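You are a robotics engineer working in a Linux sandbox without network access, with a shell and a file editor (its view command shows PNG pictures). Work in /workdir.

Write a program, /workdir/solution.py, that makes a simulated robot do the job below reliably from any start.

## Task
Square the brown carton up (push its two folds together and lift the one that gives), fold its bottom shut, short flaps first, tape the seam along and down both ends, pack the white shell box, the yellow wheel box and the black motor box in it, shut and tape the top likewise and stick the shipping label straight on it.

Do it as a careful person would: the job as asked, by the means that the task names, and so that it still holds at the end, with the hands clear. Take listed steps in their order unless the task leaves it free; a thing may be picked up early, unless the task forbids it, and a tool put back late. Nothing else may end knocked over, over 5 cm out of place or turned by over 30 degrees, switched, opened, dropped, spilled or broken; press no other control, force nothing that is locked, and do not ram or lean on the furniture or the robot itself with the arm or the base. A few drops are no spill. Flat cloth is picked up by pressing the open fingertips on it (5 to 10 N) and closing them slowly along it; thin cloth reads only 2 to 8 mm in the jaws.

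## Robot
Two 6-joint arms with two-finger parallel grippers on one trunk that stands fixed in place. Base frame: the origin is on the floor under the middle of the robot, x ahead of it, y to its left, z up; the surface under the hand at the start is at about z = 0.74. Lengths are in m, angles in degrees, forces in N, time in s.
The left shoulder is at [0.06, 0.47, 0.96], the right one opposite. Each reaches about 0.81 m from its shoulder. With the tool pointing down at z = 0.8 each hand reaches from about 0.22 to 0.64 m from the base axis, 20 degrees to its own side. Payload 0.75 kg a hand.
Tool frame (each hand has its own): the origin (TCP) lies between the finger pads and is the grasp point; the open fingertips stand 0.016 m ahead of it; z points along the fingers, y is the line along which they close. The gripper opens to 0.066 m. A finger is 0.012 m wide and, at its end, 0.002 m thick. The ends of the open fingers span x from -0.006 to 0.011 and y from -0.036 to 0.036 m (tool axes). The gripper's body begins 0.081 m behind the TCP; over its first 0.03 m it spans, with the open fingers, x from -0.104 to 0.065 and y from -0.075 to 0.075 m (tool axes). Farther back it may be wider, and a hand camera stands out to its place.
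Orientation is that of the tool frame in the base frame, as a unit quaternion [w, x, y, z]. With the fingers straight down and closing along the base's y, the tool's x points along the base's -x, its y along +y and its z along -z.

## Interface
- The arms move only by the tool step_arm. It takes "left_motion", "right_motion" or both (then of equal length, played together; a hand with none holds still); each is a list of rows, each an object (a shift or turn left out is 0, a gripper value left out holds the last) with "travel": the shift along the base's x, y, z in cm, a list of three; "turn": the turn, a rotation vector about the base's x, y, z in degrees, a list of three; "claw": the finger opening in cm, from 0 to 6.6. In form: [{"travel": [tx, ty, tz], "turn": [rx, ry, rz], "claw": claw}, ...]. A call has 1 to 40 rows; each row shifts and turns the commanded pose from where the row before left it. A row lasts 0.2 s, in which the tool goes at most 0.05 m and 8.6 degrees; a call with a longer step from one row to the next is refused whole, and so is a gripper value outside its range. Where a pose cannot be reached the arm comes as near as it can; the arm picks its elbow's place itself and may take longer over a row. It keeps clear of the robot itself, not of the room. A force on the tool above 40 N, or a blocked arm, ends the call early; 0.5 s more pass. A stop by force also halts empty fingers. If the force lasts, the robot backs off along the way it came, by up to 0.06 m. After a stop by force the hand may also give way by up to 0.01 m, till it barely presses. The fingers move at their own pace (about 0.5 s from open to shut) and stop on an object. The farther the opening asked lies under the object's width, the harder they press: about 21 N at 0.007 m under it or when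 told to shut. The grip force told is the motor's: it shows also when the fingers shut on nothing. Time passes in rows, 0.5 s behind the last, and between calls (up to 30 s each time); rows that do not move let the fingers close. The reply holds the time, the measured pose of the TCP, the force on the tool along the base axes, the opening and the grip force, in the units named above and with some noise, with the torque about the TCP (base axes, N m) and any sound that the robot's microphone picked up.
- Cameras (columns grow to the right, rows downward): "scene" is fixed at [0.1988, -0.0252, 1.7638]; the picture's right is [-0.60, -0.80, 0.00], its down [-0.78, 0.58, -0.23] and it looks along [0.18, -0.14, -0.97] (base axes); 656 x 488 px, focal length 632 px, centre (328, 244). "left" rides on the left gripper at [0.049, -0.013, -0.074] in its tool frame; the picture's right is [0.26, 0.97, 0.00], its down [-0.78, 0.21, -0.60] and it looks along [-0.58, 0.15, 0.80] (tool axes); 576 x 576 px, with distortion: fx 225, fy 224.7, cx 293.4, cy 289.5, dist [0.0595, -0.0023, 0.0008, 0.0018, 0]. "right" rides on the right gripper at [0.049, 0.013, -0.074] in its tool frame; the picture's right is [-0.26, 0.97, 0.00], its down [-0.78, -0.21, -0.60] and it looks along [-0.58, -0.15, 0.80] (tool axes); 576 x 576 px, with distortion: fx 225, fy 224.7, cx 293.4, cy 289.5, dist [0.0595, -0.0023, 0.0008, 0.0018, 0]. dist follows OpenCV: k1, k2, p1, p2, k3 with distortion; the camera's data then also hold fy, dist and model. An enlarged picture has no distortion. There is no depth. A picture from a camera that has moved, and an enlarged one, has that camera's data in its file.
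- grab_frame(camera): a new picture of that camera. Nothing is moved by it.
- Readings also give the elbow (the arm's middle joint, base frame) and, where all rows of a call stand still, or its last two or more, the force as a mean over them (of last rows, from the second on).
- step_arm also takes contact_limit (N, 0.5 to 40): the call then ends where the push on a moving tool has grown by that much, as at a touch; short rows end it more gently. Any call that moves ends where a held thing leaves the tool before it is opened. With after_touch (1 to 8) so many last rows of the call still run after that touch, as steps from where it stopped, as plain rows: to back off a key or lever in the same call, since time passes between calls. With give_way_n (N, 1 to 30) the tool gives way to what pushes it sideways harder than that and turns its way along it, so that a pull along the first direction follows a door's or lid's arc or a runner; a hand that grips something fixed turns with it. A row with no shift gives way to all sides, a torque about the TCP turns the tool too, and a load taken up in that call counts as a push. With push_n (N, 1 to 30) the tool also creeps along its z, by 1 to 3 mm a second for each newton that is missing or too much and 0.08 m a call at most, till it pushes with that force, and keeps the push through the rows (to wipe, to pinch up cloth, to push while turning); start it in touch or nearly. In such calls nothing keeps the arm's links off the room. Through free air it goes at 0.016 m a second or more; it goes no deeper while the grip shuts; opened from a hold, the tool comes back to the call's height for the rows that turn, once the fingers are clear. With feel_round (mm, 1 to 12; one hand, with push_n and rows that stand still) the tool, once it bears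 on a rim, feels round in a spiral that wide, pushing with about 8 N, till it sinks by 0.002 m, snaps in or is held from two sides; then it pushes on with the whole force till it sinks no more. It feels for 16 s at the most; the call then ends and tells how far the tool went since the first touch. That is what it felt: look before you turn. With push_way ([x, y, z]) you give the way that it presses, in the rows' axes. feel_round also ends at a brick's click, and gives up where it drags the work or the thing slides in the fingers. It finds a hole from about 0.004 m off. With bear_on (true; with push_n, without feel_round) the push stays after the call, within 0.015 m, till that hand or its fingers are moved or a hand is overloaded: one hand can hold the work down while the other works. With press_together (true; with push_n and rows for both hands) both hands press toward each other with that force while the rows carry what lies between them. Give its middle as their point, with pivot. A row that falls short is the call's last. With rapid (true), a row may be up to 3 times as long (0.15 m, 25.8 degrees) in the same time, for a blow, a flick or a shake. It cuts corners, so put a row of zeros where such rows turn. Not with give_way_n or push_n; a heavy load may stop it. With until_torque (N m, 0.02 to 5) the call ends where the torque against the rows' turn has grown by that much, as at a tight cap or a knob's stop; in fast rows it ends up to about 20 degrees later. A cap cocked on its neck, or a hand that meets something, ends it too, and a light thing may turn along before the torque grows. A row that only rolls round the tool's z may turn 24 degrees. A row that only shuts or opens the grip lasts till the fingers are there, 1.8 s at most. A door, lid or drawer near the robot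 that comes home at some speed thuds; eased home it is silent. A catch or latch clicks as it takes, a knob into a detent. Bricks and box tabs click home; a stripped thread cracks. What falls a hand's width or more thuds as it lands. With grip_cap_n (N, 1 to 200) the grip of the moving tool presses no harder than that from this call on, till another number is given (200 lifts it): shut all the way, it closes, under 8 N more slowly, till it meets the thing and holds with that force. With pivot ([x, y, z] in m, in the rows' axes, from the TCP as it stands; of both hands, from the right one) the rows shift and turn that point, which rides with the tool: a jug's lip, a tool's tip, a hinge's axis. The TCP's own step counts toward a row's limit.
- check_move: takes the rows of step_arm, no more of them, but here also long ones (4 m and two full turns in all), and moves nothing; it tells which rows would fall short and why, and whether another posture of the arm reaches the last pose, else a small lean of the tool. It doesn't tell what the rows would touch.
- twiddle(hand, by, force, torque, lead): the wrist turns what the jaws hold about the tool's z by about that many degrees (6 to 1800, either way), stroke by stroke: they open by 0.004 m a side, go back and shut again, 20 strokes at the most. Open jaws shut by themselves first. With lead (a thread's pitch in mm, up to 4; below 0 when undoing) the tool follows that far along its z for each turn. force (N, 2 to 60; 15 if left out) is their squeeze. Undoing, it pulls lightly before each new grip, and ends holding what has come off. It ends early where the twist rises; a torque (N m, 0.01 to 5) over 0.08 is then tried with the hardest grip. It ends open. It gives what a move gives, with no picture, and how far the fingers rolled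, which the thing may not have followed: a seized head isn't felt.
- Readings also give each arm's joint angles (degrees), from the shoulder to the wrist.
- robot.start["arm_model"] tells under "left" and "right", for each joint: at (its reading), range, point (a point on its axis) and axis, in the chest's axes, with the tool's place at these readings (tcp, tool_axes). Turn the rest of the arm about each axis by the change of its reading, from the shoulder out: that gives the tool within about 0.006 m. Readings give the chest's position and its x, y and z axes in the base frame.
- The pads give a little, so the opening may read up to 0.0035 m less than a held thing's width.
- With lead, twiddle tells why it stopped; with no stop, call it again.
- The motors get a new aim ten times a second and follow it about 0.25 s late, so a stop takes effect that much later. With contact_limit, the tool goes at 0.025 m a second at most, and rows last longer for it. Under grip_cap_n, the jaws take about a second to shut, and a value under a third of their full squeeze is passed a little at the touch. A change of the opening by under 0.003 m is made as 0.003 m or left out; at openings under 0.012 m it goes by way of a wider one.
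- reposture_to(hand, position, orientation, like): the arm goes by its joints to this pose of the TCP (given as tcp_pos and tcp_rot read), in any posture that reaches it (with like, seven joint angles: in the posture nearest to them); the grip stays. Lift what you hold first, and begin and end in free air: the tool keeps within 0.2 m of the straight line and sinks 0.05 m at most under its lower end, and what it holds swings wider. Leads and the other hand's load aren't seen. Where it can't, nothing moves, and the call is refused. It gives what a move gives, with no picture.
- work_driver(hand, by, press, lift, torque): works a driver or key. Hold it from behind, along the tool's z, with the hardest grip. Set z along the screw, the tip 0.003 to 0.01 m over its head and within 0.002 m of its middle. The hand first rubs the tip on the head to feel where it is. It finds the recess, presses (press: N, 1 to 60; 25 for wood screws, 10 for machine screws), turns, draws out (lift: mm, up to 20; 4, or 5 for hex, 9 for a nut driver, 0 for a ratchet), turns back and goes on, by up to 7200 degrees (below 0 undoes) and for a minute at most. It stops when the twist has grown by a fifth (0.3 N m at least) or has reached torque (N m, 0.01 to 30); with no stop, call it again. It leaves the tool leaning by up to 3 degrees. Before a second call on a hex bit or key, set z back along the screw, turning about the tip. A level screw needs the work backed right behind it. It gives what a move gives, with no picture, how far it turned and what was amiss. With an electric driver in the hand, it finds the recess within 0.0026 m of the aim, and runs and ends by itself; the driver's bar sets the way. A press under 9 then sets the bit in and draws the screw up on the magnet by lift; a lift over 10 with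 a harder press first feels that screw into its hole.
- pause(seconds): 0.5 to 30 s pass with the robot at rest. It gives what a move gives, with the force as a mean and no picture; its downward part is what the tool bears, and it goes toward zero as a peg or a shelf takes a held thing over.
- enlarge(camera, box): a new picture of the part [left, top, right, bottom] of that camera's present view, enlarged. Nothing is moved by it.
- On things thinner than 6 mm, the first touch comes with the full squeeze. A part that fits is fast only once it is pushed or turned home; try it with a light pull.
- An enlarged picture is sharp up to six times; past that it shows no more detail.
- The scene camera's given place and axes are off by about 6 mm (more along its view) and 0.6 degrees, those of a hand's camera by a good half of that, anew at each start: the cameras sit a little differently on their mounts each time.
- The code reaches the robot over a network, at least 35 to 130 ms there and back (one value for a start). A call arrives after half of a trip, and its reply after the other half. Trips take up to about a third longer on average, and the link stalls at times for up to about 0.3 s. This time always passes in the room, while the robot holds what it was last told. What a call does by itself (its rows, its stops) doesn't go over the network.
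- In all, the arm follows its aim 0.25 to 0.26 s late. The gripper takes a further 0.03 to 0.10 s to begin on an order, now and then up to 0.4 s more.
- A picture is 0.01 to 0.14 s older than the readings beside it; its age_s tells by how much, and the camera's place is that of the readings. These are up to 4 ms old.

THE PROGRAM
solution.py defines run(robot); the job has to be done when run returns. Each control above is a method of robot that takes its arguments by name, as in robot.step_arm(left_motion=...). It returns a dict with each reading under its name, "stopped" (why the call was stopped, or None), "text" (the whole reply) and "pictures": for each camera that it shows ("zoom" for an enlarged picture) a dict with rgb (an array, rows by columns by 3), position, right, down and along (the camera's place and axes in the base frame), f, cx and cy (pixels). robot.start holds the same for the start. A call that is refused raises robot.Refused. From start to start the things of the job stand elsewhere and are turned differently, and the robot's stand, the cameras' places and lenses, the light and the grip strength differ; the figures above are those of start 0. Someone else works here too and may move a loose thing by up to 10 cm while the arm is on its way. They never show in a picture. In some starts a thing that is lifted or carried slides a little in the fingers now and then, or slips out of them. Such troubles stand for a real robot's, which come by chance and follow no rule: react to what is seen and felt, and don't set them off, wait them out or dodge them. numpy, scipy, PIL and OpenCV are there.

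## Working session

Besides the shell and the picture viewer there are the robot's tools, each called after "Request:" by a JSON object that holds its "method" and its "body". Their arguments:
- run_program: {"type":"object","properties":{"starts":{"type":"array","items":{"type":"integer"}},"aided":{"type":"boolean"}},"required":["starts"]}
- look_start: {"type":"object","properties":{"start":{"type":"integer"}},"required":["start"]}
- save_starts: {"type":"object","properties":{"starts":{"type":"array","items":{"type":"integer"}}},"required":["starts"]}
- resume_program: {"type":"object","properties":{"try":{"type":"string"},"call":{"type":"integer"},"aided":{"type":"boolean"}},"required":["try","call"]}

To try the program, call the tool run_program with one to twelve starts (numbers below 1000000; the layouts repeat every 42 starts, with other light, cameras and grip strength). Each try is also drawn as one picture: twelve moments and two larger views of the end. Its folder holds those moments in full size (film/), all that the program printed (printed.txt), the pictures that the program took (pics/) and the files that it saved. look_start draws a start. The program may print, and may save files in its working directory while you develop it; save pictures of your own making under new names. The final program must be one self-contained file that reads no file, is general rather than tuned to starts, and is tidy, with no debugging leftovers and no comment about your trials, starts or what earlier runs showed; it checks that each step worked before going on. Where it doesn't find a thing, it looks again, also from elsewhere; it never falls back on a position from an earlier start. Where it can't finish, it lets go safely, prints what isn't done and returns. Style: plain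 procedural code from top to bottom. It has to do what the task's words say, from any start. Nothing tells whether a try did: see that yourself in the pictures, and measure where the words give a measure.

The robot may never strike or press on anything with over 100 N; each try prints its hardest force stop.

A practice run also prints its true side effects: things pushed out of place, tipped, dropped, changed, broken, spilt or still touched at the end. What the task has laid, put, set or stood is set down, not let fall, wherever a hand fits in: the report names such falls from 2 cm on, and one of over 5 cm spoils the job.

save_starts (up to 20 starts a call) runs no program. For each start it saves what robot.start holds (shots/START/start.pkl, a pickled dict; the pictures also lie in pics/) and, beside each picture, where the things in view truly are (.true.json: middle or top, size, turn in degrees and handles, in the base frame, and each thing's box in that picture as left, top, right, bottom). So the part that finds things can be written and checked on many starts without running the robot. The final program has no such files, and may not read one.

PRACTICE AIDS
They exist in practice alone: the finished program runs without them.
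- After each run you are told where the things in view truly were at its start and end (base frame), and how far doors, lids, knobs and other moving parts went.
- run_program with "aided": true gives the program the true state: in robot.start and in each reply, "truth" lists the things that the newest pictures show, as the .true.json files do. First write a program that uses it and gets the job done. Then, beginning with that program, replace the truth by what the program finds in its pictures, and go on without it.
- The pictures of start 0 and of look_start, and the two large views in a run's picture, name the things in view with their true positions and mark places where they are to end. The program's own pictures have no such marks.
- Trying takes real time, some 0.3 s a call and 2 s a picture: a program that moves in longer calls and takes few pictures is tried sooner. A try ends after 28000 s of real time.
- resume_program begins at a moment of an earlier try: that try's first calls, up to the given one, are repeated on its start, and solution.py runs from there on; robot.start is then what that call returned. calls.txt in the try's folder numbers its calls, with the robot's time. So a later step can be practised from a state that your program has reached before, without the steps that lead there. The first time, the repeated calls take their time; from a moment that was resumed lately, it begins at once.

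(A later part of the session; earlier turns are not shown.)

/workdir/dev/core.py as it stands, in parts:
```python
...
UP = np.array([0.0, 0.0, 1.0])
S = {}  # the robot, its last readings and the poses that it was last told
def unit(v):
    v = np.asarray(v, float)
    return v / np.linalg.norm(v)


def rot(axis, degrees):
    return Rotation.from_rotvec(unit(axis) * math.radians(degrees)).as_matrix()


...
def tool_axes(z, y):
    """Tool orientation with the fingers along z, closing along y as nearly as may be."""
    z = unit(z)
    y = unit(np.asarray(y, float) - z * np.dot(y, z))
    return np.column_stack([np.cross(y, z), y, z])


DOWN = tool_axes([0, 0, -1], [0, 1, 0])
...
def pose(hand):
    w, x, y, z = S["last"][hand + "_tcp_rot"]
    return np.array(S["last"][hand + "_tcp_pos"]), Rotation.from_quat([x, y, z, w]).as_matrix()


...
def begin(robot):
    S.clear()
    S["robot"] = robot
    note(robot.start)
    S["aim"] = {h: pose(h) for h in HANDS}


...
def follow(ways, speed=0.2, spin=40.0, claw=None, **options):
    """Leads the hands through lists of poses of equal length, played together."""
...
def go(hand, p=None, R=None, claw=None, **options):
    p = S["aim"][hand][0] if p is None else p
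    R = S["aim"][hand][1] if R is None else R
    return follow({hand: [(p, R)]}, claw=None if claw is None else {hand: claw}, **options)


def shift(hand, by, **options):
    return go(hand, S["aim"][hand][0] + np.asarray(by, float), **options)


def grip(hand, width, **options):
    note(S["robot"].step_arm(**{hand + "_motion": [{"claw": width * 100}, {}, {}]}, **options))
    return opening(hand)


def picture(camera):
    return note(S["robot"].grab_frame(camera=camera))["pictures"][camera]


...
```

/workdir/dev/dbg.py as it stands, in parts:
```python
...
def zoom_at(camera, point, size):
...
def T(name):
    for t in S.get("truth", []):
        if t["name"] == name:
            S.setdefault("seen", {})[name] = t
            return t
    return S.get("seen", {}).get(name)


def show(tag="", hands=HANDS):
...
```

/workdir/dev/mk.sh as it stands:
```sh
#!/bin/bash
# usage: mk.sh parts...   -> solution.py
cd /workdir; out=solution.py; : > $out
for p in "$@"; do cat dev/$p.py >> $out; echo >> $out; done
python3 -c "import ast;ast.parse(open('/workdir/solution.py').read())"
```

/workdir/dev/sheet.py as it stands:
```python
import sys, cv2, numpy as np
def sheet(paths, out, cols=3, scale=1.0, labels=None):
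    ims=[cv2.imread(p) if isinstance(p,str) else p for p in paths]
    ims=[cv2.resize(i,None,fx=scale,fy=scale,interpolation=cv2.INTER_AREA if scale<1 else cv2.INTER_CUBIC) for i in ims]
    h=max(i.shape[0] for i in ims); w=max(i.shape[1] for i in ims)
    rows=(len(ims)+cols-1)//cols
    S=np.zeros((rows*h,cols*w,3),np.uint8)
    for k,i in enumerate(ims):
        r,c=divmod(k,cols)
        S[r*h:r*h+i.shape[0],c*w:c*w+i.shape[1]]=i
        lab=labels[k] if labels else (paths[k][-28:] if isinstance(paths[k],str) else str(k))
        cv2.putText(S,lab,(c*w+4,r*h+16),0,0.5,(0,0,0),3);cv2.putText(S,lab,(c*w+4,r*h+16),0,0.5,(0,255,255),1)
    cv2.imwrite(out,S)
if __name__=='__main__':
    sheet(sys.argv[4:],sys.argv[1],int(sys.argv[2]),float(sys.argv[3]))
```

View /workdir/dev/out/a.png

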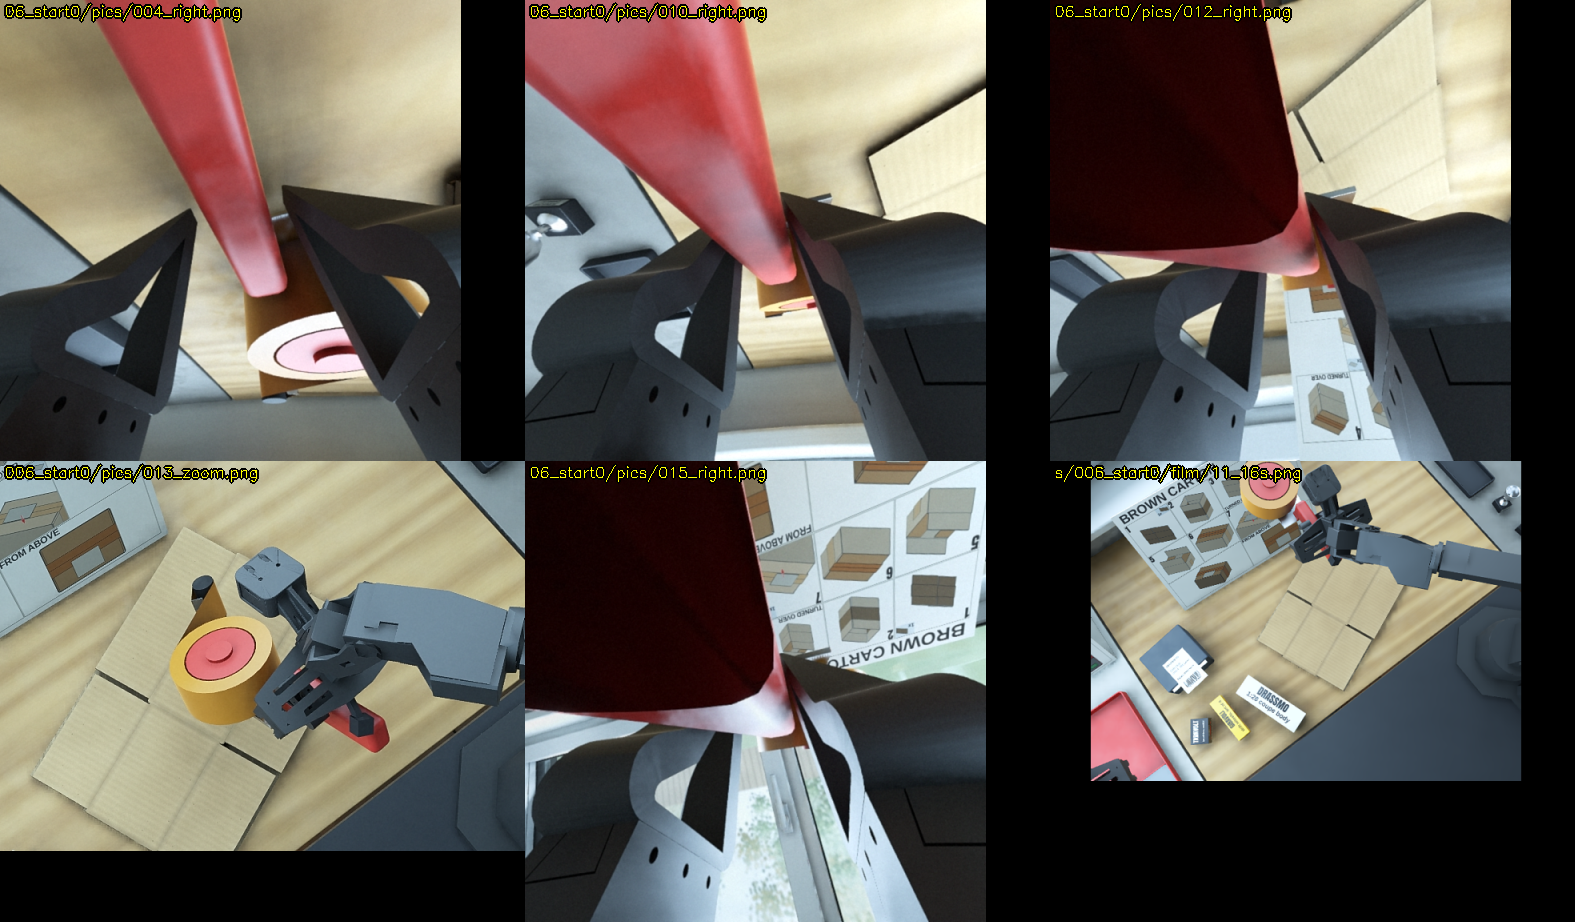

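```bash
cd /workdir; cat > dev/x.py <<'E'
def gs(tag):
    t=T("red tape gun"); p,R=pose("right"); show(tag,("right",))
    d=unit(np.array(t["centre"])-t["handles"][0])
    print("      gun",t["centre"],t["yaw"],t["tilt"],t["foot_top_z"], "h in tool",R.T@(np.array(t["handles"][0])-p),"dir",R.T@d, S["last"]["right_torque"])
def run(robot):
    begin(robot)
    h=np.array(T("red tape gun")["handles"][0])
    Rg=rot(UP,7); u=Rg[:,0]; v=Rg[:,1]
    g=h+Rg@[-0.003,0.003,0]
    follow({"left":[([0.3,0.3,1.05],DOWN)],"right":[(g+[0,0,0.1],Rg@DOWN)]},claw={"right":0.05})
    go("right",g+[0,0,-0.009],speed=0.08); gs("down")
    grip("right",0); gs("grip")
    tip=g+u*0.24-[0,0,0.029]
    for a in (15,30,45):
        go("right",tip+rot(v,a)@(g-tip),rot(v,-max(0,a-15))@Rg@DOWN,speed=0.08); gs("arc%d"%a)
    for b in (40,45):
        go("right",None,rot(v,-b)@Rg@DOWN); gs("tilt%d"%b)
    shift("right",[0.05,0,0.1],speed=0.08); gs("lift")
    picture("right")
    go("right",[0.4,-0.45,1.12],DOWN,speed=0.1,spin=20); gs("hang")
    picture("right")
    go("left",[0.35,-0.02,1.0],tool_axes([0,-1,-0.3],[1,0,0])@rot([0,1,0],0)); 
    picture("left")
    zoom_at("left",[0.4,-0.45,1.0],0.4)
E
dev/mk.sh core kin dbg x
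```

```text
(no output)
```

Request:
{"method": "run_program", "body": {"starts": [0], "aided": true}}

```text
start 0: the program ran to its end; ended at 21 s after 15 calls; force stops 0; side effects: parcel gun is still touched; picture: runs/007_start0/film.png
truly, at the start (base frame, m): brown carton middle [0.361, -0.189, 0.742], turned -67.0 degrees; white shell box middle [0.282, 0.018, 0.774], turned -160.0 degrees; brown carton inside top [0.32, -0.206, 0.818], turned -67.0 degrees; yellow wheel box middle [0.316, 0.117, 0.755], turned 4.0 degrees; black motor box middle [0.331, 0.189, 0.758], turned -32.0 degrees; shipping label middle [0.459, 0.133, 0.815], turned -82.0 degrees; label feeder middle [0.496, 0.138, 0.777], turned -82.0 degrees; brown carton left top flap middle [0.426, -0.123, 0.748], turned to 0.0 degrees (shut 90.0, open 0.0); brown carton back wall middle [0.42, -0.327, 0.751], turned to 178.0 degrees (shut 90.0, open 0.0); brown carton left wall middle [0.348, -0.156, 0.748], turned to 2.0 degrees (shut 90.0, open 0.0); brown carton back top flap middle [0.502, -0.292, 0.751], turned to 0.0 degrees (shut 90.0, open 0.0); brown carton back bottom flap middle [0.338, -0.361, 0.751], turned to 0.0 degrees (shut 90.0, open 0.0); brown carton front top flap middle [0.443, -0.154, 0.742], turned to 0.0 degrees (shut 90.0, open 0.0); brown carton left bottom flap middle [0.269, -0.19, 0.748], turned to 0.0 degrees (shut 90.0, open 0.0); red tape gun middle [0.389, -0.549, 0.769], turned 7.0 degrees; brown carton front bottom flap middle [0.28, -0.223, 0.742], turned to 0.0 degrees (shut 90.0, open 0.0)
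truly, at the end (base frame, m): brown carton middle [0.361, -0.189, 0.742], turned -67.0 degrees; white shell box middle [0.282, 0.018, 0.774], turned -160.0 degrees; brown carton inside top [0.32, -0.206, 0.818], turned -67.0 degrees; yellow wheel box middle [0.316, 0.117, 0.755], turned 4.0 degrees; black motor box middle [0.331, 0.189, 0.758], turned -32.0 degrees; shipping label middle [0.459, 0.133, 0.815], turned -82.0 degrees; red tape gun middle [0.366, -0.431, 1.016], turned 175.0 degrees; brown carton left top flap middle [0.426, -0.123, 0.748], turned to 0.0 degrees (shut 90.0, open 0.0); brown carton left wall middle [0.348, -0.156, 0.748], turned to 2.0 degrees (shut 90.0, open 0.0); brown carton front top flap middle [0.443, -0.154, 0.742], turned to 0.0 degrees (shut 90.0, open 0.0); label feeder middle [0.496, 0.138, 0.777], turned -82.0 degrees; brown carton left bottom flap middle [0.269, -0.19, 0.748], turned to 0.0 degrees (shut 90.0, open 0.0); brown carton front bottom flap middle [0.28, -0.223, 0.742], turned to 0.0 degrees (shut 90.0, open 0.0); brown carton back bottom flap middle [0.338, -0.361, 0.751], turned to 0.0 degrees (shut 90.0, open 0.0); brown carton back wall middle [0.42, -0.327, 0.751], turned to 178.0 degrees (shut 90.0, open 0.0); brown carton back top flap middle [0.502, -0.292, 0.751], turned to 0.0 degrees (shut 90.0, open 0.0)
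truly, parts that move: brown carton left top flap turns from 90 (shut) to 0 (open) degrees: 0 at the start, 0 to 0 on the way, 0 at the end; brown carton back wall turns from 90 (shut) to 0 (open) degrees: 178 at the start, 178 to 178 on the way, 178 at the end; brown carton left wall turns from 90 (shut) to 0 (open) degrees: 2 at the start, 2 to 2 on the way, 2 at the end; brown carton back top flap turns from 90 (shut) to 0 (open) degrees: 0 at the start, 0 to 0 on the way, 0 at the end; brown carton back bottom flap turns from 90 (shut) to 0 (open) degrees: 0 at the start, 0 to 0 on the way, 0 at the end; brown carton front top flap turns from 90 (shut) to 0 (open) degrees: 0 at the start, 0 to 0 on the way, 0 at the end; brown carton left bottom flap turns from 90 (shut) to 0 (open) degrees: 0 at the start, 0 to 0 on the way, 0 at the end; brown carton front bottom flap turns from 90 (shut) to 0 (open) degrees: 0 at the start, 0 to 0 on the way, 0 at the end
down           t=4.4 | r p=[ 0.297 -0.576  0.77 ] e=[ 2 -1 10] r=[ 0.4 -1.  -0.3] F=[ 2.1 -1.6  2.8] o=0.0502 
      gun [0.389, -0.549, 0.769] 7.0 0 [0.74, 0.798] h in tool [-0.001 -0.002  0.002] dir [-0.981  0.191  0.019] [0.03, 0.18, -0.02]
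grip           t=5.8 | r p=[ 0.296 -0.576  0.769] e=[2 0 9] r=[ 0.4 -0.9 -0. ] F=[1.2 0.3 5.4] o=0.0228 
      gun [0.389, -0.55, 0.769] 8.0 0 [0.74, 0.798] h in tool [-0.001 -0.005  0.   ] dir [-0.979  0.205  0.017] [0.04, 0.06, 0.03]
arc15          t=7.3 | r p=[ 0.302 -0.571  0.826] e=[-8  2 -4] r=[1.3 1.2 0.1] F=[-1.3 -1.  -8. ] o=0.0217 
      gun [0.396, -0.552, 0.803] 4.0 14 [0.738, 0.868] h in tool [-0.005 -0.004  0.001] dir [-0.969  0.119  0.218] [-0.17, 0.02, -0.02]
arc30          t=8.7 | r p=[ 0.333 -0.567  0.878] e=[-8  3 -7] r=[1.6 2.2 0.4] F=[ 0.1  0.9 -6. ] o=0.0217 
      gun [0.424, -0.547, 0.835] 4.0 28 [0.736, 0.933] h in tool [-0.008 -0.006  0.003] dir [-0.764  0.126  0.633] [-0.07, 0.32, 0.07]
arc45          t=10.1 | r p=[ 0.378 -0.562  0.921] e=[-7  2 -9] r=[1.4 2.2 1. ] F=[-0.5  0.5 -6.4] o=0.0217 
      gun [0.46, -0.543, 0.859] 6.0 41 [0.735, 0.983] h in tool [-0.009 -0.008  0.007] dir [-0.376  0.139  0.916] [-0.01, 0.35, 0.13]
tilt40         t=11.0 | r p=[ 0.384 -0.563  0.926] e=[-1  2 -4] r=[1.  1.4 1.2] F=[ 5.8 -2.8 -3.3] o=0.0220 
      gun [0.464, -0.546, 0.862] 6.0 42 [0.735, 0.988] h in tool [-0.008 -0.01   0.009] dir [-0.164  0.148  0.975] [0.04, 0.29, 0.16]
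tilt45         t=12.1 | r p=[ 0.385 -0.563  0.928] e=[ 0  1 -3] r=[1.1 0.8 1. ] F=[ 6.2 -3.5 -2.5] o=0.0217 
      gun [0.464, -0.547, 0.862] 6.0 43 [0.735, 0.99] h in tool [-0.006 -0.01   0.01 ] dir [-0.059  0.148  0.987] [-0.03, 0.22, 0.22]
lift           t=14.1 | r p=[ 0.431 -0.565  1.019] e=[ -3  -1 -11] r=[1.2 1.6 0.6] F=[-1.9  1.1 -8. ] o=0.0217 
      gun [0.467, -0.548, 0.922] 15.0 77 [0.763, 1.08] h in tool [-0.006 -0.008  0.015] dir [0.482 0.189 0.855] [-0.15, 0.05, -0.11]
hang           t=17.1 | r p=[ 0.399 -0.453  1.12 ] e=[-1 -3  0] r=[0.5 0.  0.1] F=[-6.7 -0.7 -9.2] o=0.0220 
      gun [0.361, -0.43, 1.017] 175.0 117 [0.866, 1.168] h in tool [-0.004  0.002  0.02 ] dir [0.44  0.214 0.872] [-0.04, -0.39, 0.01]
```

```bash
cd /workdir; python3 dev/sheet.py dev/out/a.png 3 0.9 $(ls runs/007_start0/pics/*.png | tail -n +4) runs/007_start0/film/11*
```

```text
(no output)
```

View /workdir/dev/out/a.png

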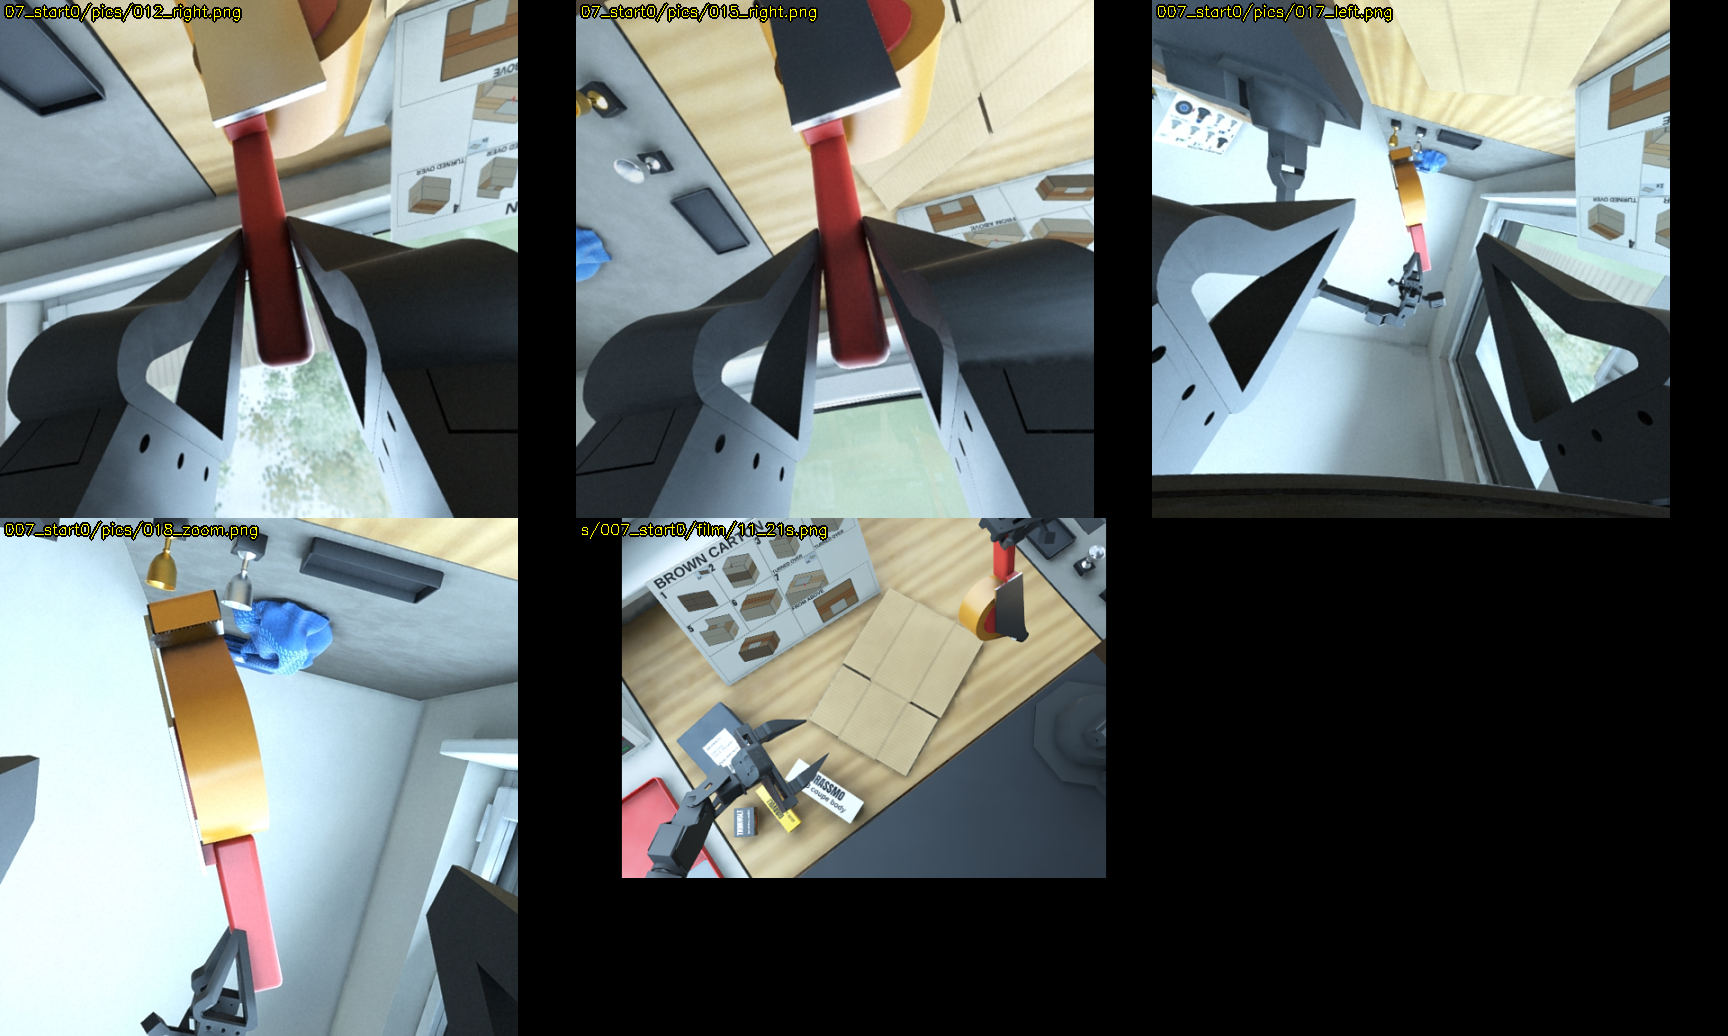

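```bash
cd /workdir; cat > dev/gundbg.py <<'E'
def gun_truth():
    """roller centre and axes u, v, w from the truth (assumes v about the tool's y)"""
    t=T("red tape gun"); p,R=pose("right")
    c=np.array(t["centre"]); h=np.array(t["handles"][0])
    d=unit(c-h); w=-R[:,0]; w=unit(w-d*(w@d))
    u=rot(w,-10.7)@d; v=np.cross(w,u)
    return h+0.2293*u-0.0403*v, np.column_stack([u,v,w])
def gs(tag):
    t=T("red tape gun"); p,R=pose("right"); show(tag,("right",))
    r,G=gun_truth()
    print("      roller",r,"h in tool",R.T@(np.array(t["handles"][0])-p),"u in tool",R.T@G[:,0], "Tq",S["last"]["right_torque"], "carton",(T("brown carton") or {}).get("centre"), [l for l in S["last"]["text"].split("\n") if "sound" in l or "heard" in l])
E
cat > dev/x.py <<'E'
def run(robot):
    begin(robot)
    h=np.array(T("red tape gun")["handles"][0])
    Rg=rot(UP,7); u=Rg[:,0]; v=Rg[:,1]
    g=h+Rg@[0.003,0.003,0]
    follow({"left":[([0.3,0.3,1.05],DOWN)],"right":[(g+[0,0,0.1],Rg@DOWN)]},claw={"right":0.05})
    go("right",g+[0,0,-0.009],speed=0.08)
    grip("right",0)
    tip=g+u*0.235-[0,0,0.029]
    follow({"right":[(tip+rot(v,a)@(g-tip),rot(v,-a/5)@Rg@DOWN) for a in (15,30,45,60)]},speed=0.08); gs("arc")
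    shift("right",[0.0,0,0.08],speed=0.08); gs("lift")
    go("right",[0.42,-0.19,1.05],DOWN,speed=0.15,spin=20); gs("hang")
    picture("right")
    go("left",[0.25,0.1,0.9],tool_axes([0.4,-1,-0.1],[1,0,0])@rot(UP,180)); show()
    for k in range(7):
        shift("right",[0,0,-0.02 if k<2 else -0.008],speed=0.05); gs("down")
    zoom_at("left",[0.42,-0.25,0.78],0.25)
    for k in range(4):
        shift("right",[0,-0.03,0],speed=0.05); gs("drag")
    zoom_at("left",[0.42,-0.3,0.78],0.25);zoom_at("scene",[0.42,-0.3,0.78],0.3)
    shift("right",[0,-0.02,0.05],speed=0.05); gs("up")
    zoom_at("left",[0.42,-0.3,0.78],0.25);zoom_at("scene",[0.42,-0.3,0.78],0.3)
    print(S["last"]["text"]); print([t for t in S["truth"] if "carton" not in t["name"] and "box" not in t["name"]])
E
dev/mk.sh core kin dbg gundbg x
```

```text
(no output)
```

Request:
{"method": "run_program", "body": {"starts": [0], "aided": true}}

```text
start 0: the program ran to its end; ended at 31 s after 25 calls; force stops 0; side effects: parcel gun is still touched; picture: runs/008_start0/film.png
truly, at the start (base frame, m): brown carton middle [0.361, -0.189, 0.742], turned -67.0 degrees; white shell box middle [0.282, 0.018, 0.774], turned -160.0 degrees; brown carton inside top [0.32, -0.206, 0.818], turned -67.0 degrees; yellow wheel box middle [0.316, 0.117, 0.755], turned 4.0 degrees; black motor box middle [0.331, 0.189, 0.758], turned -32.0 degrees; shipping label middle [0.459, 0.133, 0.815], turned -82.0 degrees; label feeder middle [0.496, 0.138, 0.777], turned -82.0 degrees; brown carton left top flap middle [0.426, -0.123, 0.748], turned to 0.0 degrees (shut 90.0, open 0.0); brown carton back wall middle [0.42, -0.327, 0.751], turned to 178.0 degrees (shut 90.0, open 0.0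); brown carton left wall middle [0.348, -0.156, 0.748], turned to 2.0 degrees (shut 90.0, open 0.0); brown carton back top flap middle [0.502, -0.292, 0.751], turned to 0.0 degrees (shut 90.0, open 0.0); brown carton back bottom flap middle [0.338, -0.361, 0.751], turned to 0.0 degrees (shut 90.0, open 0.0); brown carton front top flap middle [0.443, -0.154, 0.742], turned to 0.0 degrees (shut 90.0, open 0.0); brown carton left bottom flap middle [0.269, -0.19, 0.748], turned to 0.0 degrees (shut 90.0, open 0.0); red tape gun middle [0.389, -0.549, 0.769], turned 7.0 degrees; brown carton front bottom flap middle [0.28, -0.223, 0.742], turned to 0.0 degrees (shut 90.0, open 0.0)
truly, at the end (base frame, m): brown carton middle [0.354, -0.196, 0.742], turned -77.0 degrees; white shell box middle [0.282, 0.018, 0.774], turned -160.0 degrees; brown carton inside top [0.311, -0.206, 0.819], turned -77.0 degrees; yellow wheel box middle [0.316, 0.117, 0.755], turned 4.0 degrees; black motor box middle [0.331, 0.189, 0.758], turned -32.0 degrees; shipping label middle [0.459, 0.133, 0.815], turned -82.0 degrees; red tape gun middle [0.453, -0.308, 0.905], turned -2.0 degrees; brown carton back wall middle [0.388, -0.342, 0.751], turned to 178.0 degrees (shut 90.0, open 0.0); brown carton back top flap middle [0.475, -0.322, 0.751], turned to 0.7 degrees (shut 90.0, open 0.0); brown carton back bottom flap middle [0.302, -0.362, 0.751], turned to 0.0 degrees (shut 90.0, open 0.0); label feeder middle [0.496, 0.138, 0.777], turned -82.0 degrees; brown carton front top flap middle [0.441, -0.176, 0.743], turned to 1.2 degrees (shut 90.0, open 0.0); brown carton left wall middle [0.346, -0.162, 0.748], turned to 2.0 degrees (shut 90.0, open 0.0); brown carton left top flap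 middle [0.429, -0.142, 0.749], turned to -1.2 degrees (shut 90.0, open 0.0); brown carton front bottom flap middle [0.268, -0.216, 0.742], turned to 0.4 degrees (shut 90.0, open 0.0); brown carton left bottom flap middle [0.264, -0.181, 0.748], turned to -0.0 degrees (shut 90.0, open 0.0)
truly, parts that move: brown carton left top flap turns from 90 (shut) to 0 (open) degrees: 0 at the start, -1.3 to 0 on the way, -1.2 at the end; brown carton back wall turns from 90 (shut) to 0 (open) degrees: 178 at the start, 178 to 178 on the way, 178 at the end; brown carton left wall turns from 90 (shut) to 0 (open) degrees: 2 at the start, 2 to 2 on the way, 2 at the end; brown carton back top flap turns from 90 (shut) to 0 (open) degrees: 0 at the start, 0 to 0.8 on the way, 0.7 at the end; brown carton back bottom flap turns from 90 (shut) to 0 (open) degrees: 0 at the start, 0 to 0 on the way, 0 at the end; brown carton front top flap turns from 90 (shut) to 0 (open) degrees: 0 at the start, 0 to 1.2 on the way, 1.2 at the end; brown carton left bottom flap turns from 90 (shut) to 0 (open) degrees: 0 at the start, 0 to 0 on the way, -0 at the end; brown carton front bottom flap turns from 90 (shut) to 0 (open) degrees: 0 at the start, 0 to 0.4 on the way, 0.4 at the end
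0.5] F=[7.5 5.9 0.4] o=0.0217 
      roller [ 0.546 -0.257  0.763] h in tool [0.008 0.006 0.014] u in tool [-0.622 -0.009  0.783] Tq [-0.12, -0.02, 0.13] carton [0.356, -0.191, 0.742] []
drag           t=26.9 | r p=[ 0.42  -0.248  0.961] e=[ 0  2 -9] r=[-0.9  1.1  0.5] F=[8.1 6.1 0.1] o=0.0217 
      roller [ 0.546 -0.286  0.762] h in tool [0.007 0.006 0.014] u in tool [-0.619 -0.007  0.785] Tq [-0.09, 0.02, 0.08] carton [0.356, -0.192, 0.742] []
drag           t=28.1 | r p=[ 0.42  -0.279  0.961] e=[ 0  1 -9] r=[-0.8  1.3  0.3] F=[ 7.2  4.6 -1.3] o=0.0217 
      roller [ 0.547 -0.317  0.761] h in tool [0.007 0.005 0.014] u in tool [-0.62  -0.008  0.785] Tq [-0.13, 0.15, 0.05] carton [0.355, -0.194, 0.742] []
drag           t=29.3 | r p=[ 0.421 -0.308  0.961] e=[ 1  2 -9] r=[-0.7  1.3  0.3] F=[ 8.7  4.4 -1.2] o=0.0217 
      roller [ 0.549 -0.347  0.762] h in tool [0.007 0.005 0.014] u in tool [-0.626 -0.011  0.78 ] Tq [-0.1, 0.13, 0.07] carton [0.356, -0.195, 0.742] []
up             t=31.2 | r p=[ 0.418 -0.328  1.002] e=[ -2   2 -18] r=[-1.   2.3 -0.1] F=[-0.4  0.3 -8.4] o=0.0217 
      roller [ 0.51  -0.368  0.782] h in tool [0.008 0.005 0.014] u in tool [-0.487 -0.     0.873] Tq [-0.03, -0.01, -0.02] carton [0.354, -0.196, 0.742] []
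t: 31.2
left_tcp_pos: [0.2498, 0.0986, 0.9081]
left_tcp_rot: [0.355, 0.617, -0.423, 0.561]
left_ft_force: [0.2, 1.8, 1.3]
left_torque: [-0.04, 0.0, -0.01]
left_opening: 0.0661
left_gripper_force: 0.0
left_joint angles: [59.4, 18.9, 0.0, 148.4, 172.1, 70.7, -0.4]
left_elbow: [0.1381, 0.3381, 1.2241]
right_tcp_pos: [0.4182, -0.3284, 1.002]
right_tcp_rot: [-0.02, 0.001, 1.0, -0.009]
right_ft_force: [-0.4, 0.3, -8.4]
right_torque: [-0.03, -0.01, -0.02]
right_opening: 0.0217
right_gripper_force: 21.6
right_joint angles: [21.6, 7.5, 0.0, 91.8, 0.0, 83.3, 21.6]
right_elbow: [0.1511, -0.4339, 1.2501]
right joints allow a turn about the tool's z of: [150.0, -190.0]
chest position: [-0.0, 0.0001, 0.9598]
chest axes: [[1.0, 0.0, -0.0001], [0.0, 1.0, 0.0], [0.0001, 0.0, 1.0]]
[{'name': 'shipping label', 'centre': [0.459, 0.133, 0.815], 'size': [0.06, 0.09, 0.0], 'yaw': -82.0, 'tilt': 0, 'foot_top_z': [0.814, 0.816]}, {'name': 'red tape gun', 'centre': [0.453, -0.308, 0.905], 'size': [0.307, 0.125, 0.058], 'yaw': -2.0, 'tilt': 63, 'foot_top_z': [0.755, 1.056], 'handles': [[0.41, -0.324, 0.989]]}, {'name': 'label feeder', 'centre': [0.496, 0.138, 0.777], 'size': [0.12, 0.118, 0.075], 'yaw': -82.0, 'tilt': 0, 'foot_top_z': [0.74, 0.815]}]
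```

```bash
cd /workdir; head -22 runs/008_start0/printed.txt | cut -c1-170; python3 dev/sheet.py dev/out/a.png 3 0.9 $(ls runs/008_start0/pics/*.png | tail -n +4)
```

```text
arc            t=9.7 | r p=[ 0.436 -0.558  0.955] e=[-6 -1 -3] r=[0.4 0.3 0.3] F=[-6.9  2.6 -3.8] o=0.0315 
      roller [ 0.555 -0.58   0.746] h in tool [ 0.002 -0.003  0.01 ] u in tool [-0.329  0.019  0.944] Tq [0.04, -0.15, 0.07] carton [0.361, -0.189, 0.742] []
lift           t=11.3 | r p=[ 0.441 -0.558  1.02 ] e=[ -1   0 -18] r=[1.3 2.5 0.2] F=[ 0.7 -0.2 -8. ] o=0.0217 
      roller [ 0.543 -0.586  0.802] h in tool [ 0.006 -0.001  0.011] u in tool [-0.298 -0.024  0.954] Tq [-0.1, 0.04, 0.03] carton [0.361, -0.189, 0.742] []
hang           t=14.5 | r p=[ 0.419 -0.193  1.049] e=[-1 -3 -1] r=[-0.7  0.   0. ] F=[-8.1 -5.7 -8.8] o=0.0217 
      roller [ 0.471 -0.226  0.814] h in tool [0.01  0.006 0.014] u in tool [-0.28   0.016  0.96 ] Tq [-0.02, -0.03, 0.03] carton [0.361, -0.189, 0.742] []
               t=18.7 | l p=[0.25  0.101 0.907] e=[0 1 7] r=[1.6 0.6 1.2] F=[-0.8  3.4  3.9] o=0.0661 | r p=[ 0.42  -0.192  1.049] e=[ 0 -2 -1] r=[-0.7  0.1 -0.1] F=[-4.8
down           t=19.7 | r p=[ 0.42  -0.191  1.03 ] e=[ 1 -1  0] r=[-0.6  0.  -0.1] F=[ 3.1  2.  -1.1] o=0.0217 
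      roller [ 0.472 -0.224  0.795] h in tool [0.011 0.006 0.014] u in tool [-0.28   0.015  0.96 ] Tq [-0.23, 0.25, 0.05] carton [0.361, -0.189, 0.742] []
down           t=20.7 | r p=[ 0.419 -0.19   1.01 ] e=[-1  0  0] r=[-0.6  0.  -0.1] F=[ 2.7  0.3 -0.7] o=0.0217 
      roller [ 0.471 -0.223  0.776] h in tool [0.011 0.006 0.013] u in tool [-0.28   0.015  0.96 ] Tq [-0.2, 0.19, -0.02] carton [0.361, -0.189, 0.742] []
down           t=21.4 | r p=[ 0.421 -0.189  1.006] e=[1 1 4] r=[-0.3 -0.5 -0.1] F=[4.  3.  7.9] o=0.0220 
      roller [ 0.478 -0.224  0.773] h in tool [0.01  0.006 0.014] u in tool [-0.295  0.001  0.956] Tq [-0.43, 0.04, 0.01] carton [0.361, -0.189, 0.742] []
down           t=22.2 | r p=[ 0.42  -0.189  0.999] e=[0 1 5] r=[-0.3 -0.6 -0.1] F=[3.2 2.8 6.3] o=0.0220 
      roller [ 0.5   -0.225  0.774] h in tool [0.009 0.006 0.013] u in tool [-0.394 -0.     0.919] Tq [-0.35, 0.02, -0.03] carton [0.361, -0.189, 0.742] []
down           t=23.0 | r p=[ 0.419 -0.19   0.99 ] e=[-1  1  4] r=[-0.2 -0.5  0. ] F=[ 2.2  3.7 10. ] o=0.0220 
      roller [ 0.516 -0.224  0.773] h in tool [0.009 0.007 0.014] u in tool [-0.471 -0.002  0.882] Tq [-0.49, 0.02, -0.03] carton [0.361, -0.189, 0.742] []
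down           t=23.8 | r p=[ 0.418 -0.186  0.989] e=[-2  4 11] r=[ 0.6 -0.8  0.1] F=[ 0.3  5.7 17. ] o=0.0220 
      roller [ 0.516 -0.224  0.774] h in tool [0.01  0.006 0.014] u in tool [-0.475 -0.026  0.88 ] Tq [-0.49, 0.1, -0.03] carton [0.361, -0.189, 0.743] []
down           t=24.5 | r p=[ 0.419 -0.19   0.973] e=[-1  0  3] r=[-0.1 -0.5  0. ] F=[ 1.5  0.9 -0.5] o=0.0217 
      roller [ 0.529 -0.228  0.763] h in tool [0.009 0.006 0.014] u in tool [-0.523 -0.014  0.852] Tq [-0.14, 0.29, 0.01] carton [0.357, -0.191, 0.742] []
drag           t=25.8 | r p=[ 0.42  -0.218  0.961] e=[ 0  2 -9] r=[-0.9  0.9  0.5] F=[7.5 5.9 0.4] o=0.0217 
```

View /workdir/dev/out/a.png

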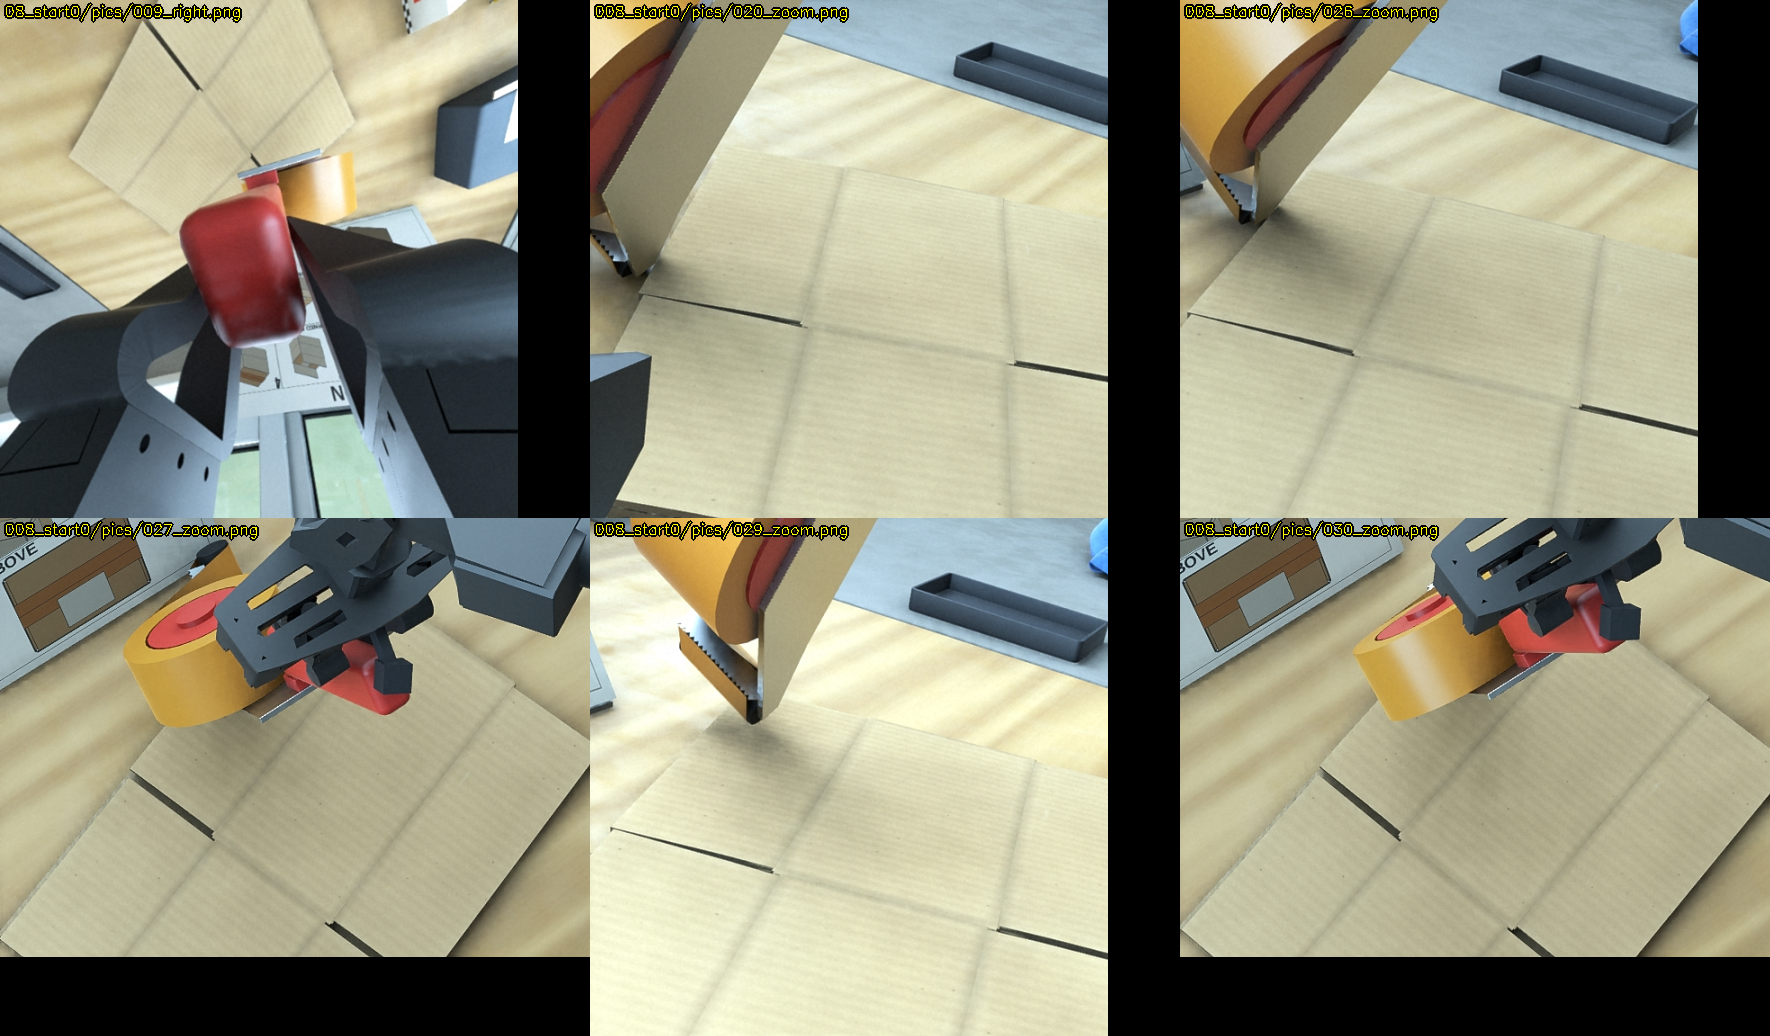

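```bash
cd /workdir; cat runs/008_start0/calls.txt | head -9; cat > dev/x.py <<'E'
def run(robot):
    begin(robot)
    gs("start")
    go("right",[0.36,-0.3,1.08],DOWN)
    for a in range(15,70,4):
        go("right",None,rot([0,1,0],-a)@DOWN,spin=20)
        x=(pose("right")[1].T@gun_truth()[1][:,0])[0]; print(a,round(x,3),end="; ")
        if x>-0.03: break
    go("right",[0.42,-0.17,1.05],DOWN,speed=0.1,spin=20); gs("hang")
    u=gun_truth()[1][:,0]
    go("right",None,rot([0,1,0],np.degrees(u[0]))@DOWN); gs("plumb")
    picture("right")
    go("left",[0.25,0.1,0.9],tool_axes([0.4,-1,-0.1],[1,0,0])@rot(UP,180))
    shift("right",[0,0,0.77-gun_truth()[0][2]],speed=0.05); gs("near")
    for k in range(3):
        shift("right",[0,0,-0.006],speed=0.05); gs("down")
    zoom_at("left",[0.42,-0.25,0.78],0.25)
    for k in range(4):
        shift("right",[0,-0.03,0],speed=0.05); gs("drag")
    zoom_at("left",[0.42,-0.3,0.78],0.25);zoom_at("scene",[0.42,-0.3,0.78],0.3)
    shift("right",[0,-0.02,0.05],speed=0.05); gs("up")
    zoom_at("left",[0.42,-0.3,0.78],0.25);zoom_at("scene",[0.42,-0.3,0.78],0.3)
    S["robot"].grab_frame(camera="scene")
E
dev/mk.sh core kin dbg gundbg x
```

```text
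1 2.4 s step_arm
2 4.4 s step_arm
3 5.8 s step_arm
4 9.7 s step_arm
5 11.3 s step_arm
6 14.5 s step_arm
7 14.5 s grab_frame
8 18.7 s step_arm
9 19.7 s step_arm
```

Request:
{"method": "resume_program", "body": {"try": "runs/008_start0", "call": 6, "aided": true}}

```text
start 0: the program ran to its end; ended at 39 s after 27 calls; force stops 0; side effects: parcel gun is still touched; picture: runs/009_start0/film.png
truly, at the start (base frame, m): brown carton middle [0.361, -0.189, 0.742], turned -67.0 degrees; white shell box middle [0.282, 0.018, 0.774], turned -160.0 degrees; brown carton inside top [0.32, -0.206, 0.818], turned -67.0 degrees; yellow wheel box middle [0.316, 0.117, 0.755], turned 4.0 degrees; black motor box middle [0.331, 0.189, 0.758], turned -32.0 degrees; shipping label middle [0.459, 0.133, 0.815], turned -82.0 degrees; label feeder middle [0.496, 0.138, 0.777], turned -82.0 degrees; brown carton left top flap middle [0.426, -0.123, 0.748], turned to 0.0 degrees (shut 90.0, open 0.0); brown carton back wall middle [0.42, -0.327, 0.751], turned to 178.0 degrees (shut 90.0, open 0.0); brown carton left wall middle [0.348, -0.156, 0.748], turned to 2.0 degrees (shut 90.0, open 0.0); brown carton back top flap middle [0.502, -0.292, 0.751], turned to 0.0 degrees (shut 90.0, open 0.0); brown carton back bottom flap middle [0.338, -0.361, 0.751], turned to 0.0 degrees (shut 90.0, open 0.0); brown carton front top flap middle [0.443, -0.154, 0.742], turned to 0.0 degrees (shut 90.0, open 0.0); brown carton left bottom flap middle [0.269, -0.19, 0.748], turned to 0.0 degrees (shut 90.0, open 0.0); red tape gun middle [0.389, -0.549, 0.769], turned 7.0 degrees; brown carton front bottom flap middle [0.28, -0.223, 0.742], turned to 0.0 degrees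 (shut 90.0, open 0.0)
truly, at the end (base frame, m): brown carton middle [0.361, -0.189, 0.742], turned -67.0 degrees; white shell box middle [0.282, 0.018, 0.774], turned -160.0 degrees; brown carton inside top [0.32, -0.206, 0.818], turned -67.0 degrees; yellow wheel box middle [0.316, 0.117, 0.755], turned 4.0 degrees; black motor box middle [0.331, 0.189, 0.758], turned -32.0 degrees; shipping label middle [0.459, 0.133, 0.815], turned -82.0 degrees; red tape gun middle [0.409, -0.282, 0.936], turned 168.0 degrees; label feeder middle [0.496, 0.138, 0.777], turned -82.0 degrees; brown carton back wall middle [0.42, -0.327, 0.751], turned to 178.0 degrees (shut 90.0, open 0.0); brown carton back top flap middle [0.502, -0.292, 0.751], turned to 0.0 degrees (shut 90.0, open 0.0); brown carton back bottom flap middle [0.338, -0.361, 0.751], turned to 0.0 degrees (shut 90.0, open 0.0); brown carton left wall middle [0.348, -0.156, 0.748], turned to 2.0 degrees (shut 90.0, open 0.0); brown carton left top flap middle [0.426, -0.123, 0.748], turned to 0.3 degrees (shut 90.0, open 0.0); brown carton left bottom flap middle [0.269, -0.19, 0.748], turned to 0.0 degrees (shut 90.0, open 0.0); brown carton front top flap middle [0.443, -0.154, 0.742], turned to 0.1 degrees (shut 90.0, open 0.0); brown carton front bottom flap middle [0.28, -0.223, 0.742], turned to 0.0 degrees (shut 90.0, open 0.0)
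truly, parts that move: brown carton left top flap turns from 90 (shut) to 0 (open) degrees: 0 at the start, 0 to 0.3 on the way, 0.3 at the end; brown carton back wall turns from 90 (shut) to 0 (open) degrees: 178 at the start, 178 to 178 on the way, 178 at the end; brown carton left wall turns from 90 (shut) to 0 (open) degrees: 2 at the start, 2 to 2 on the way, 2 at the end; brown carton back top flap turns from 90 (shut) to 0 (open) degrees: 0 at the start, 0 to 0 on the way, 0 at the end; brown carton back bottom flap turns from 90 (shut) to 0 (open) degrees: 0 at the start, 0 to 0 on the way, 0 at the end; brown carton front top flap turns from 90 (shut) to 0 (open) degrees: 0 at the start, 0 to 0.1 on the way, 0.1 at the end; brown carton left bottom flap turns from 90 (shut) to 0 (open) degrees: 0 at the start, 0 to 0 on the way, 0 at the end; brown carton front bottom flap turns from 90 (shut) to 0 (open) degrees: 0 at the start, 0 to 0 on the way, 0 at the end
ler [ 0.406 -0.196  0.795] h in tool [0.011 0.006 0.012] u in tool [0.061 0.037 0.997] Tq [-0.2, 0.16, 0.01] carton [0.361, -0.189, 0.742] []
near           t=29.8 | r p=[ 0.423 -0.166  1.012] e=[  3   4 -13] r=[-0.8  1.3  0.3] F=[7.1 6.9 2.5] o=0.0217 
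      roller [ 0.409 -0.197  0.77 ] h in tool [0.012 0.006 0.012] u in tool [0.056 0.029 0.998] Tq [-0.29, 0.23, -0.01] carton [0.361, -0.189, 0.742] []
down           t=30.5 | r p=[ 0.422 -0.167  1.012] e=[ 3  3 -7] r=[-0.2  0.9  0.3] F=[6.1 7.5 5.4] o=0.0217 
      roller [ 0.41  -0.196  0.77 ] h in tool [0.012 0.006 0.012] u in tool [0.053 0.029 0.998] Tq [-0.44, 0.34, 0.03] carton [0.361, -0.189, 0.742] []
down           t=31.4 | r p=[ 0.422 -0.166  1.012] e=[ 2  4 -1] r=[0.1 0.2 0.2] F=[6.1 5.7 9.4] o=0.0217 
      roller [ 0.41  -0.195  0.77 ] h in tool [0.012 0.006 0.011] u in tool [0.065 0.023 0.998] Tq [-0.47, 0.27, -0.01] carton [0.361, -0.189, 0.742] []
down           t=32.2 | r p=[ 0.421 -0.167  1.012] e=[1 3 5] r=[ 0.6 -0.4  0.2] F=[ 5.4  6.2 12.4] o=0.0220 
      roller [ 0.409 -0.197  0.769] h in tool [0.011 0.007 0.012] u in tool [0.075 0.005 0.997] Tq [-0.45, 0.35, -0.04] carton [0.361, -0.189, 0.742] []
drag           t=33.5 | r p=[ 0.421 -0.193  1.013] e=[1 7 5] r=[ 1.  -0.6  0.3] F=[ 6.4  6.7 12.2] o=0.0217 
      roller [ 0.412 -0.219  0.77 ] h in tool [0.012 0.006 0.011] u in tool [0.068 0.017 0.998] Tq [-0.12, 0.06, -0.04] carton [0.361, -0.189, 0.742] []
drag           t=34.6 | r p=[ 0.422 -0.224  1.013] e=[2 6 5] r=[ 0.8 -0.6  0.3] F=[ 6.1  5.9 10.6] o=0.0217 
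      roller [ 0.414 -0.25   0.77 ] h in tool [0.011 0.006 0.011] u in tool [0.068 0.021 0.997] Tq [-0.17, 0.04, 0.02] carton [0.361, -0.189, 0.742] []
drag           t=35.8 | r p=[ 0.423 -0.254  1.012] e=[3 6 5] r=[ 0.8 -0.5  0.3] F=[ 4.9  5.3 11.2] o=0.0217 
      roller [ 0.413 -0.28   0.77 ] h in tool [0.01  0.006 0.011] u in tool [0.077 0.022 0.997] Tq [-0.24, 0.11, -0.02] carton [0.361, -0.189, 0.742] []
drag           t=37.0 | r p=[ 0.423 -0.285  1.012] e=[3 5 4] r=[ 0.6 -0.3  0.1] F=[5.9 3.5 9.6] o=0.0217 
      roller [ 0.414 -0.315  0.77 ] h in tool [0.01  0.005 0.011] u in tool [0.063 0.015 0.998] Tq [-0.31, 0.2, -0.01] carton [0.361, -0.189, 0.746] []
up             t=39.0 | r p=[ 0.422 -0.305  1.04 ] e=[  2   5 -17] r=[-0.5  2.1  0.1] F=[ 0.1  1.4 -8. ] o=0.0217 
      roller [ 0.404 -0.339  0.8  ] h in tool [0.01  0.005 0.011] u in tool [0.064 0.012 0.998] Tq [-0.04, -0.23, 0.03] carton [0.361, -0.189, 0.742] []
```

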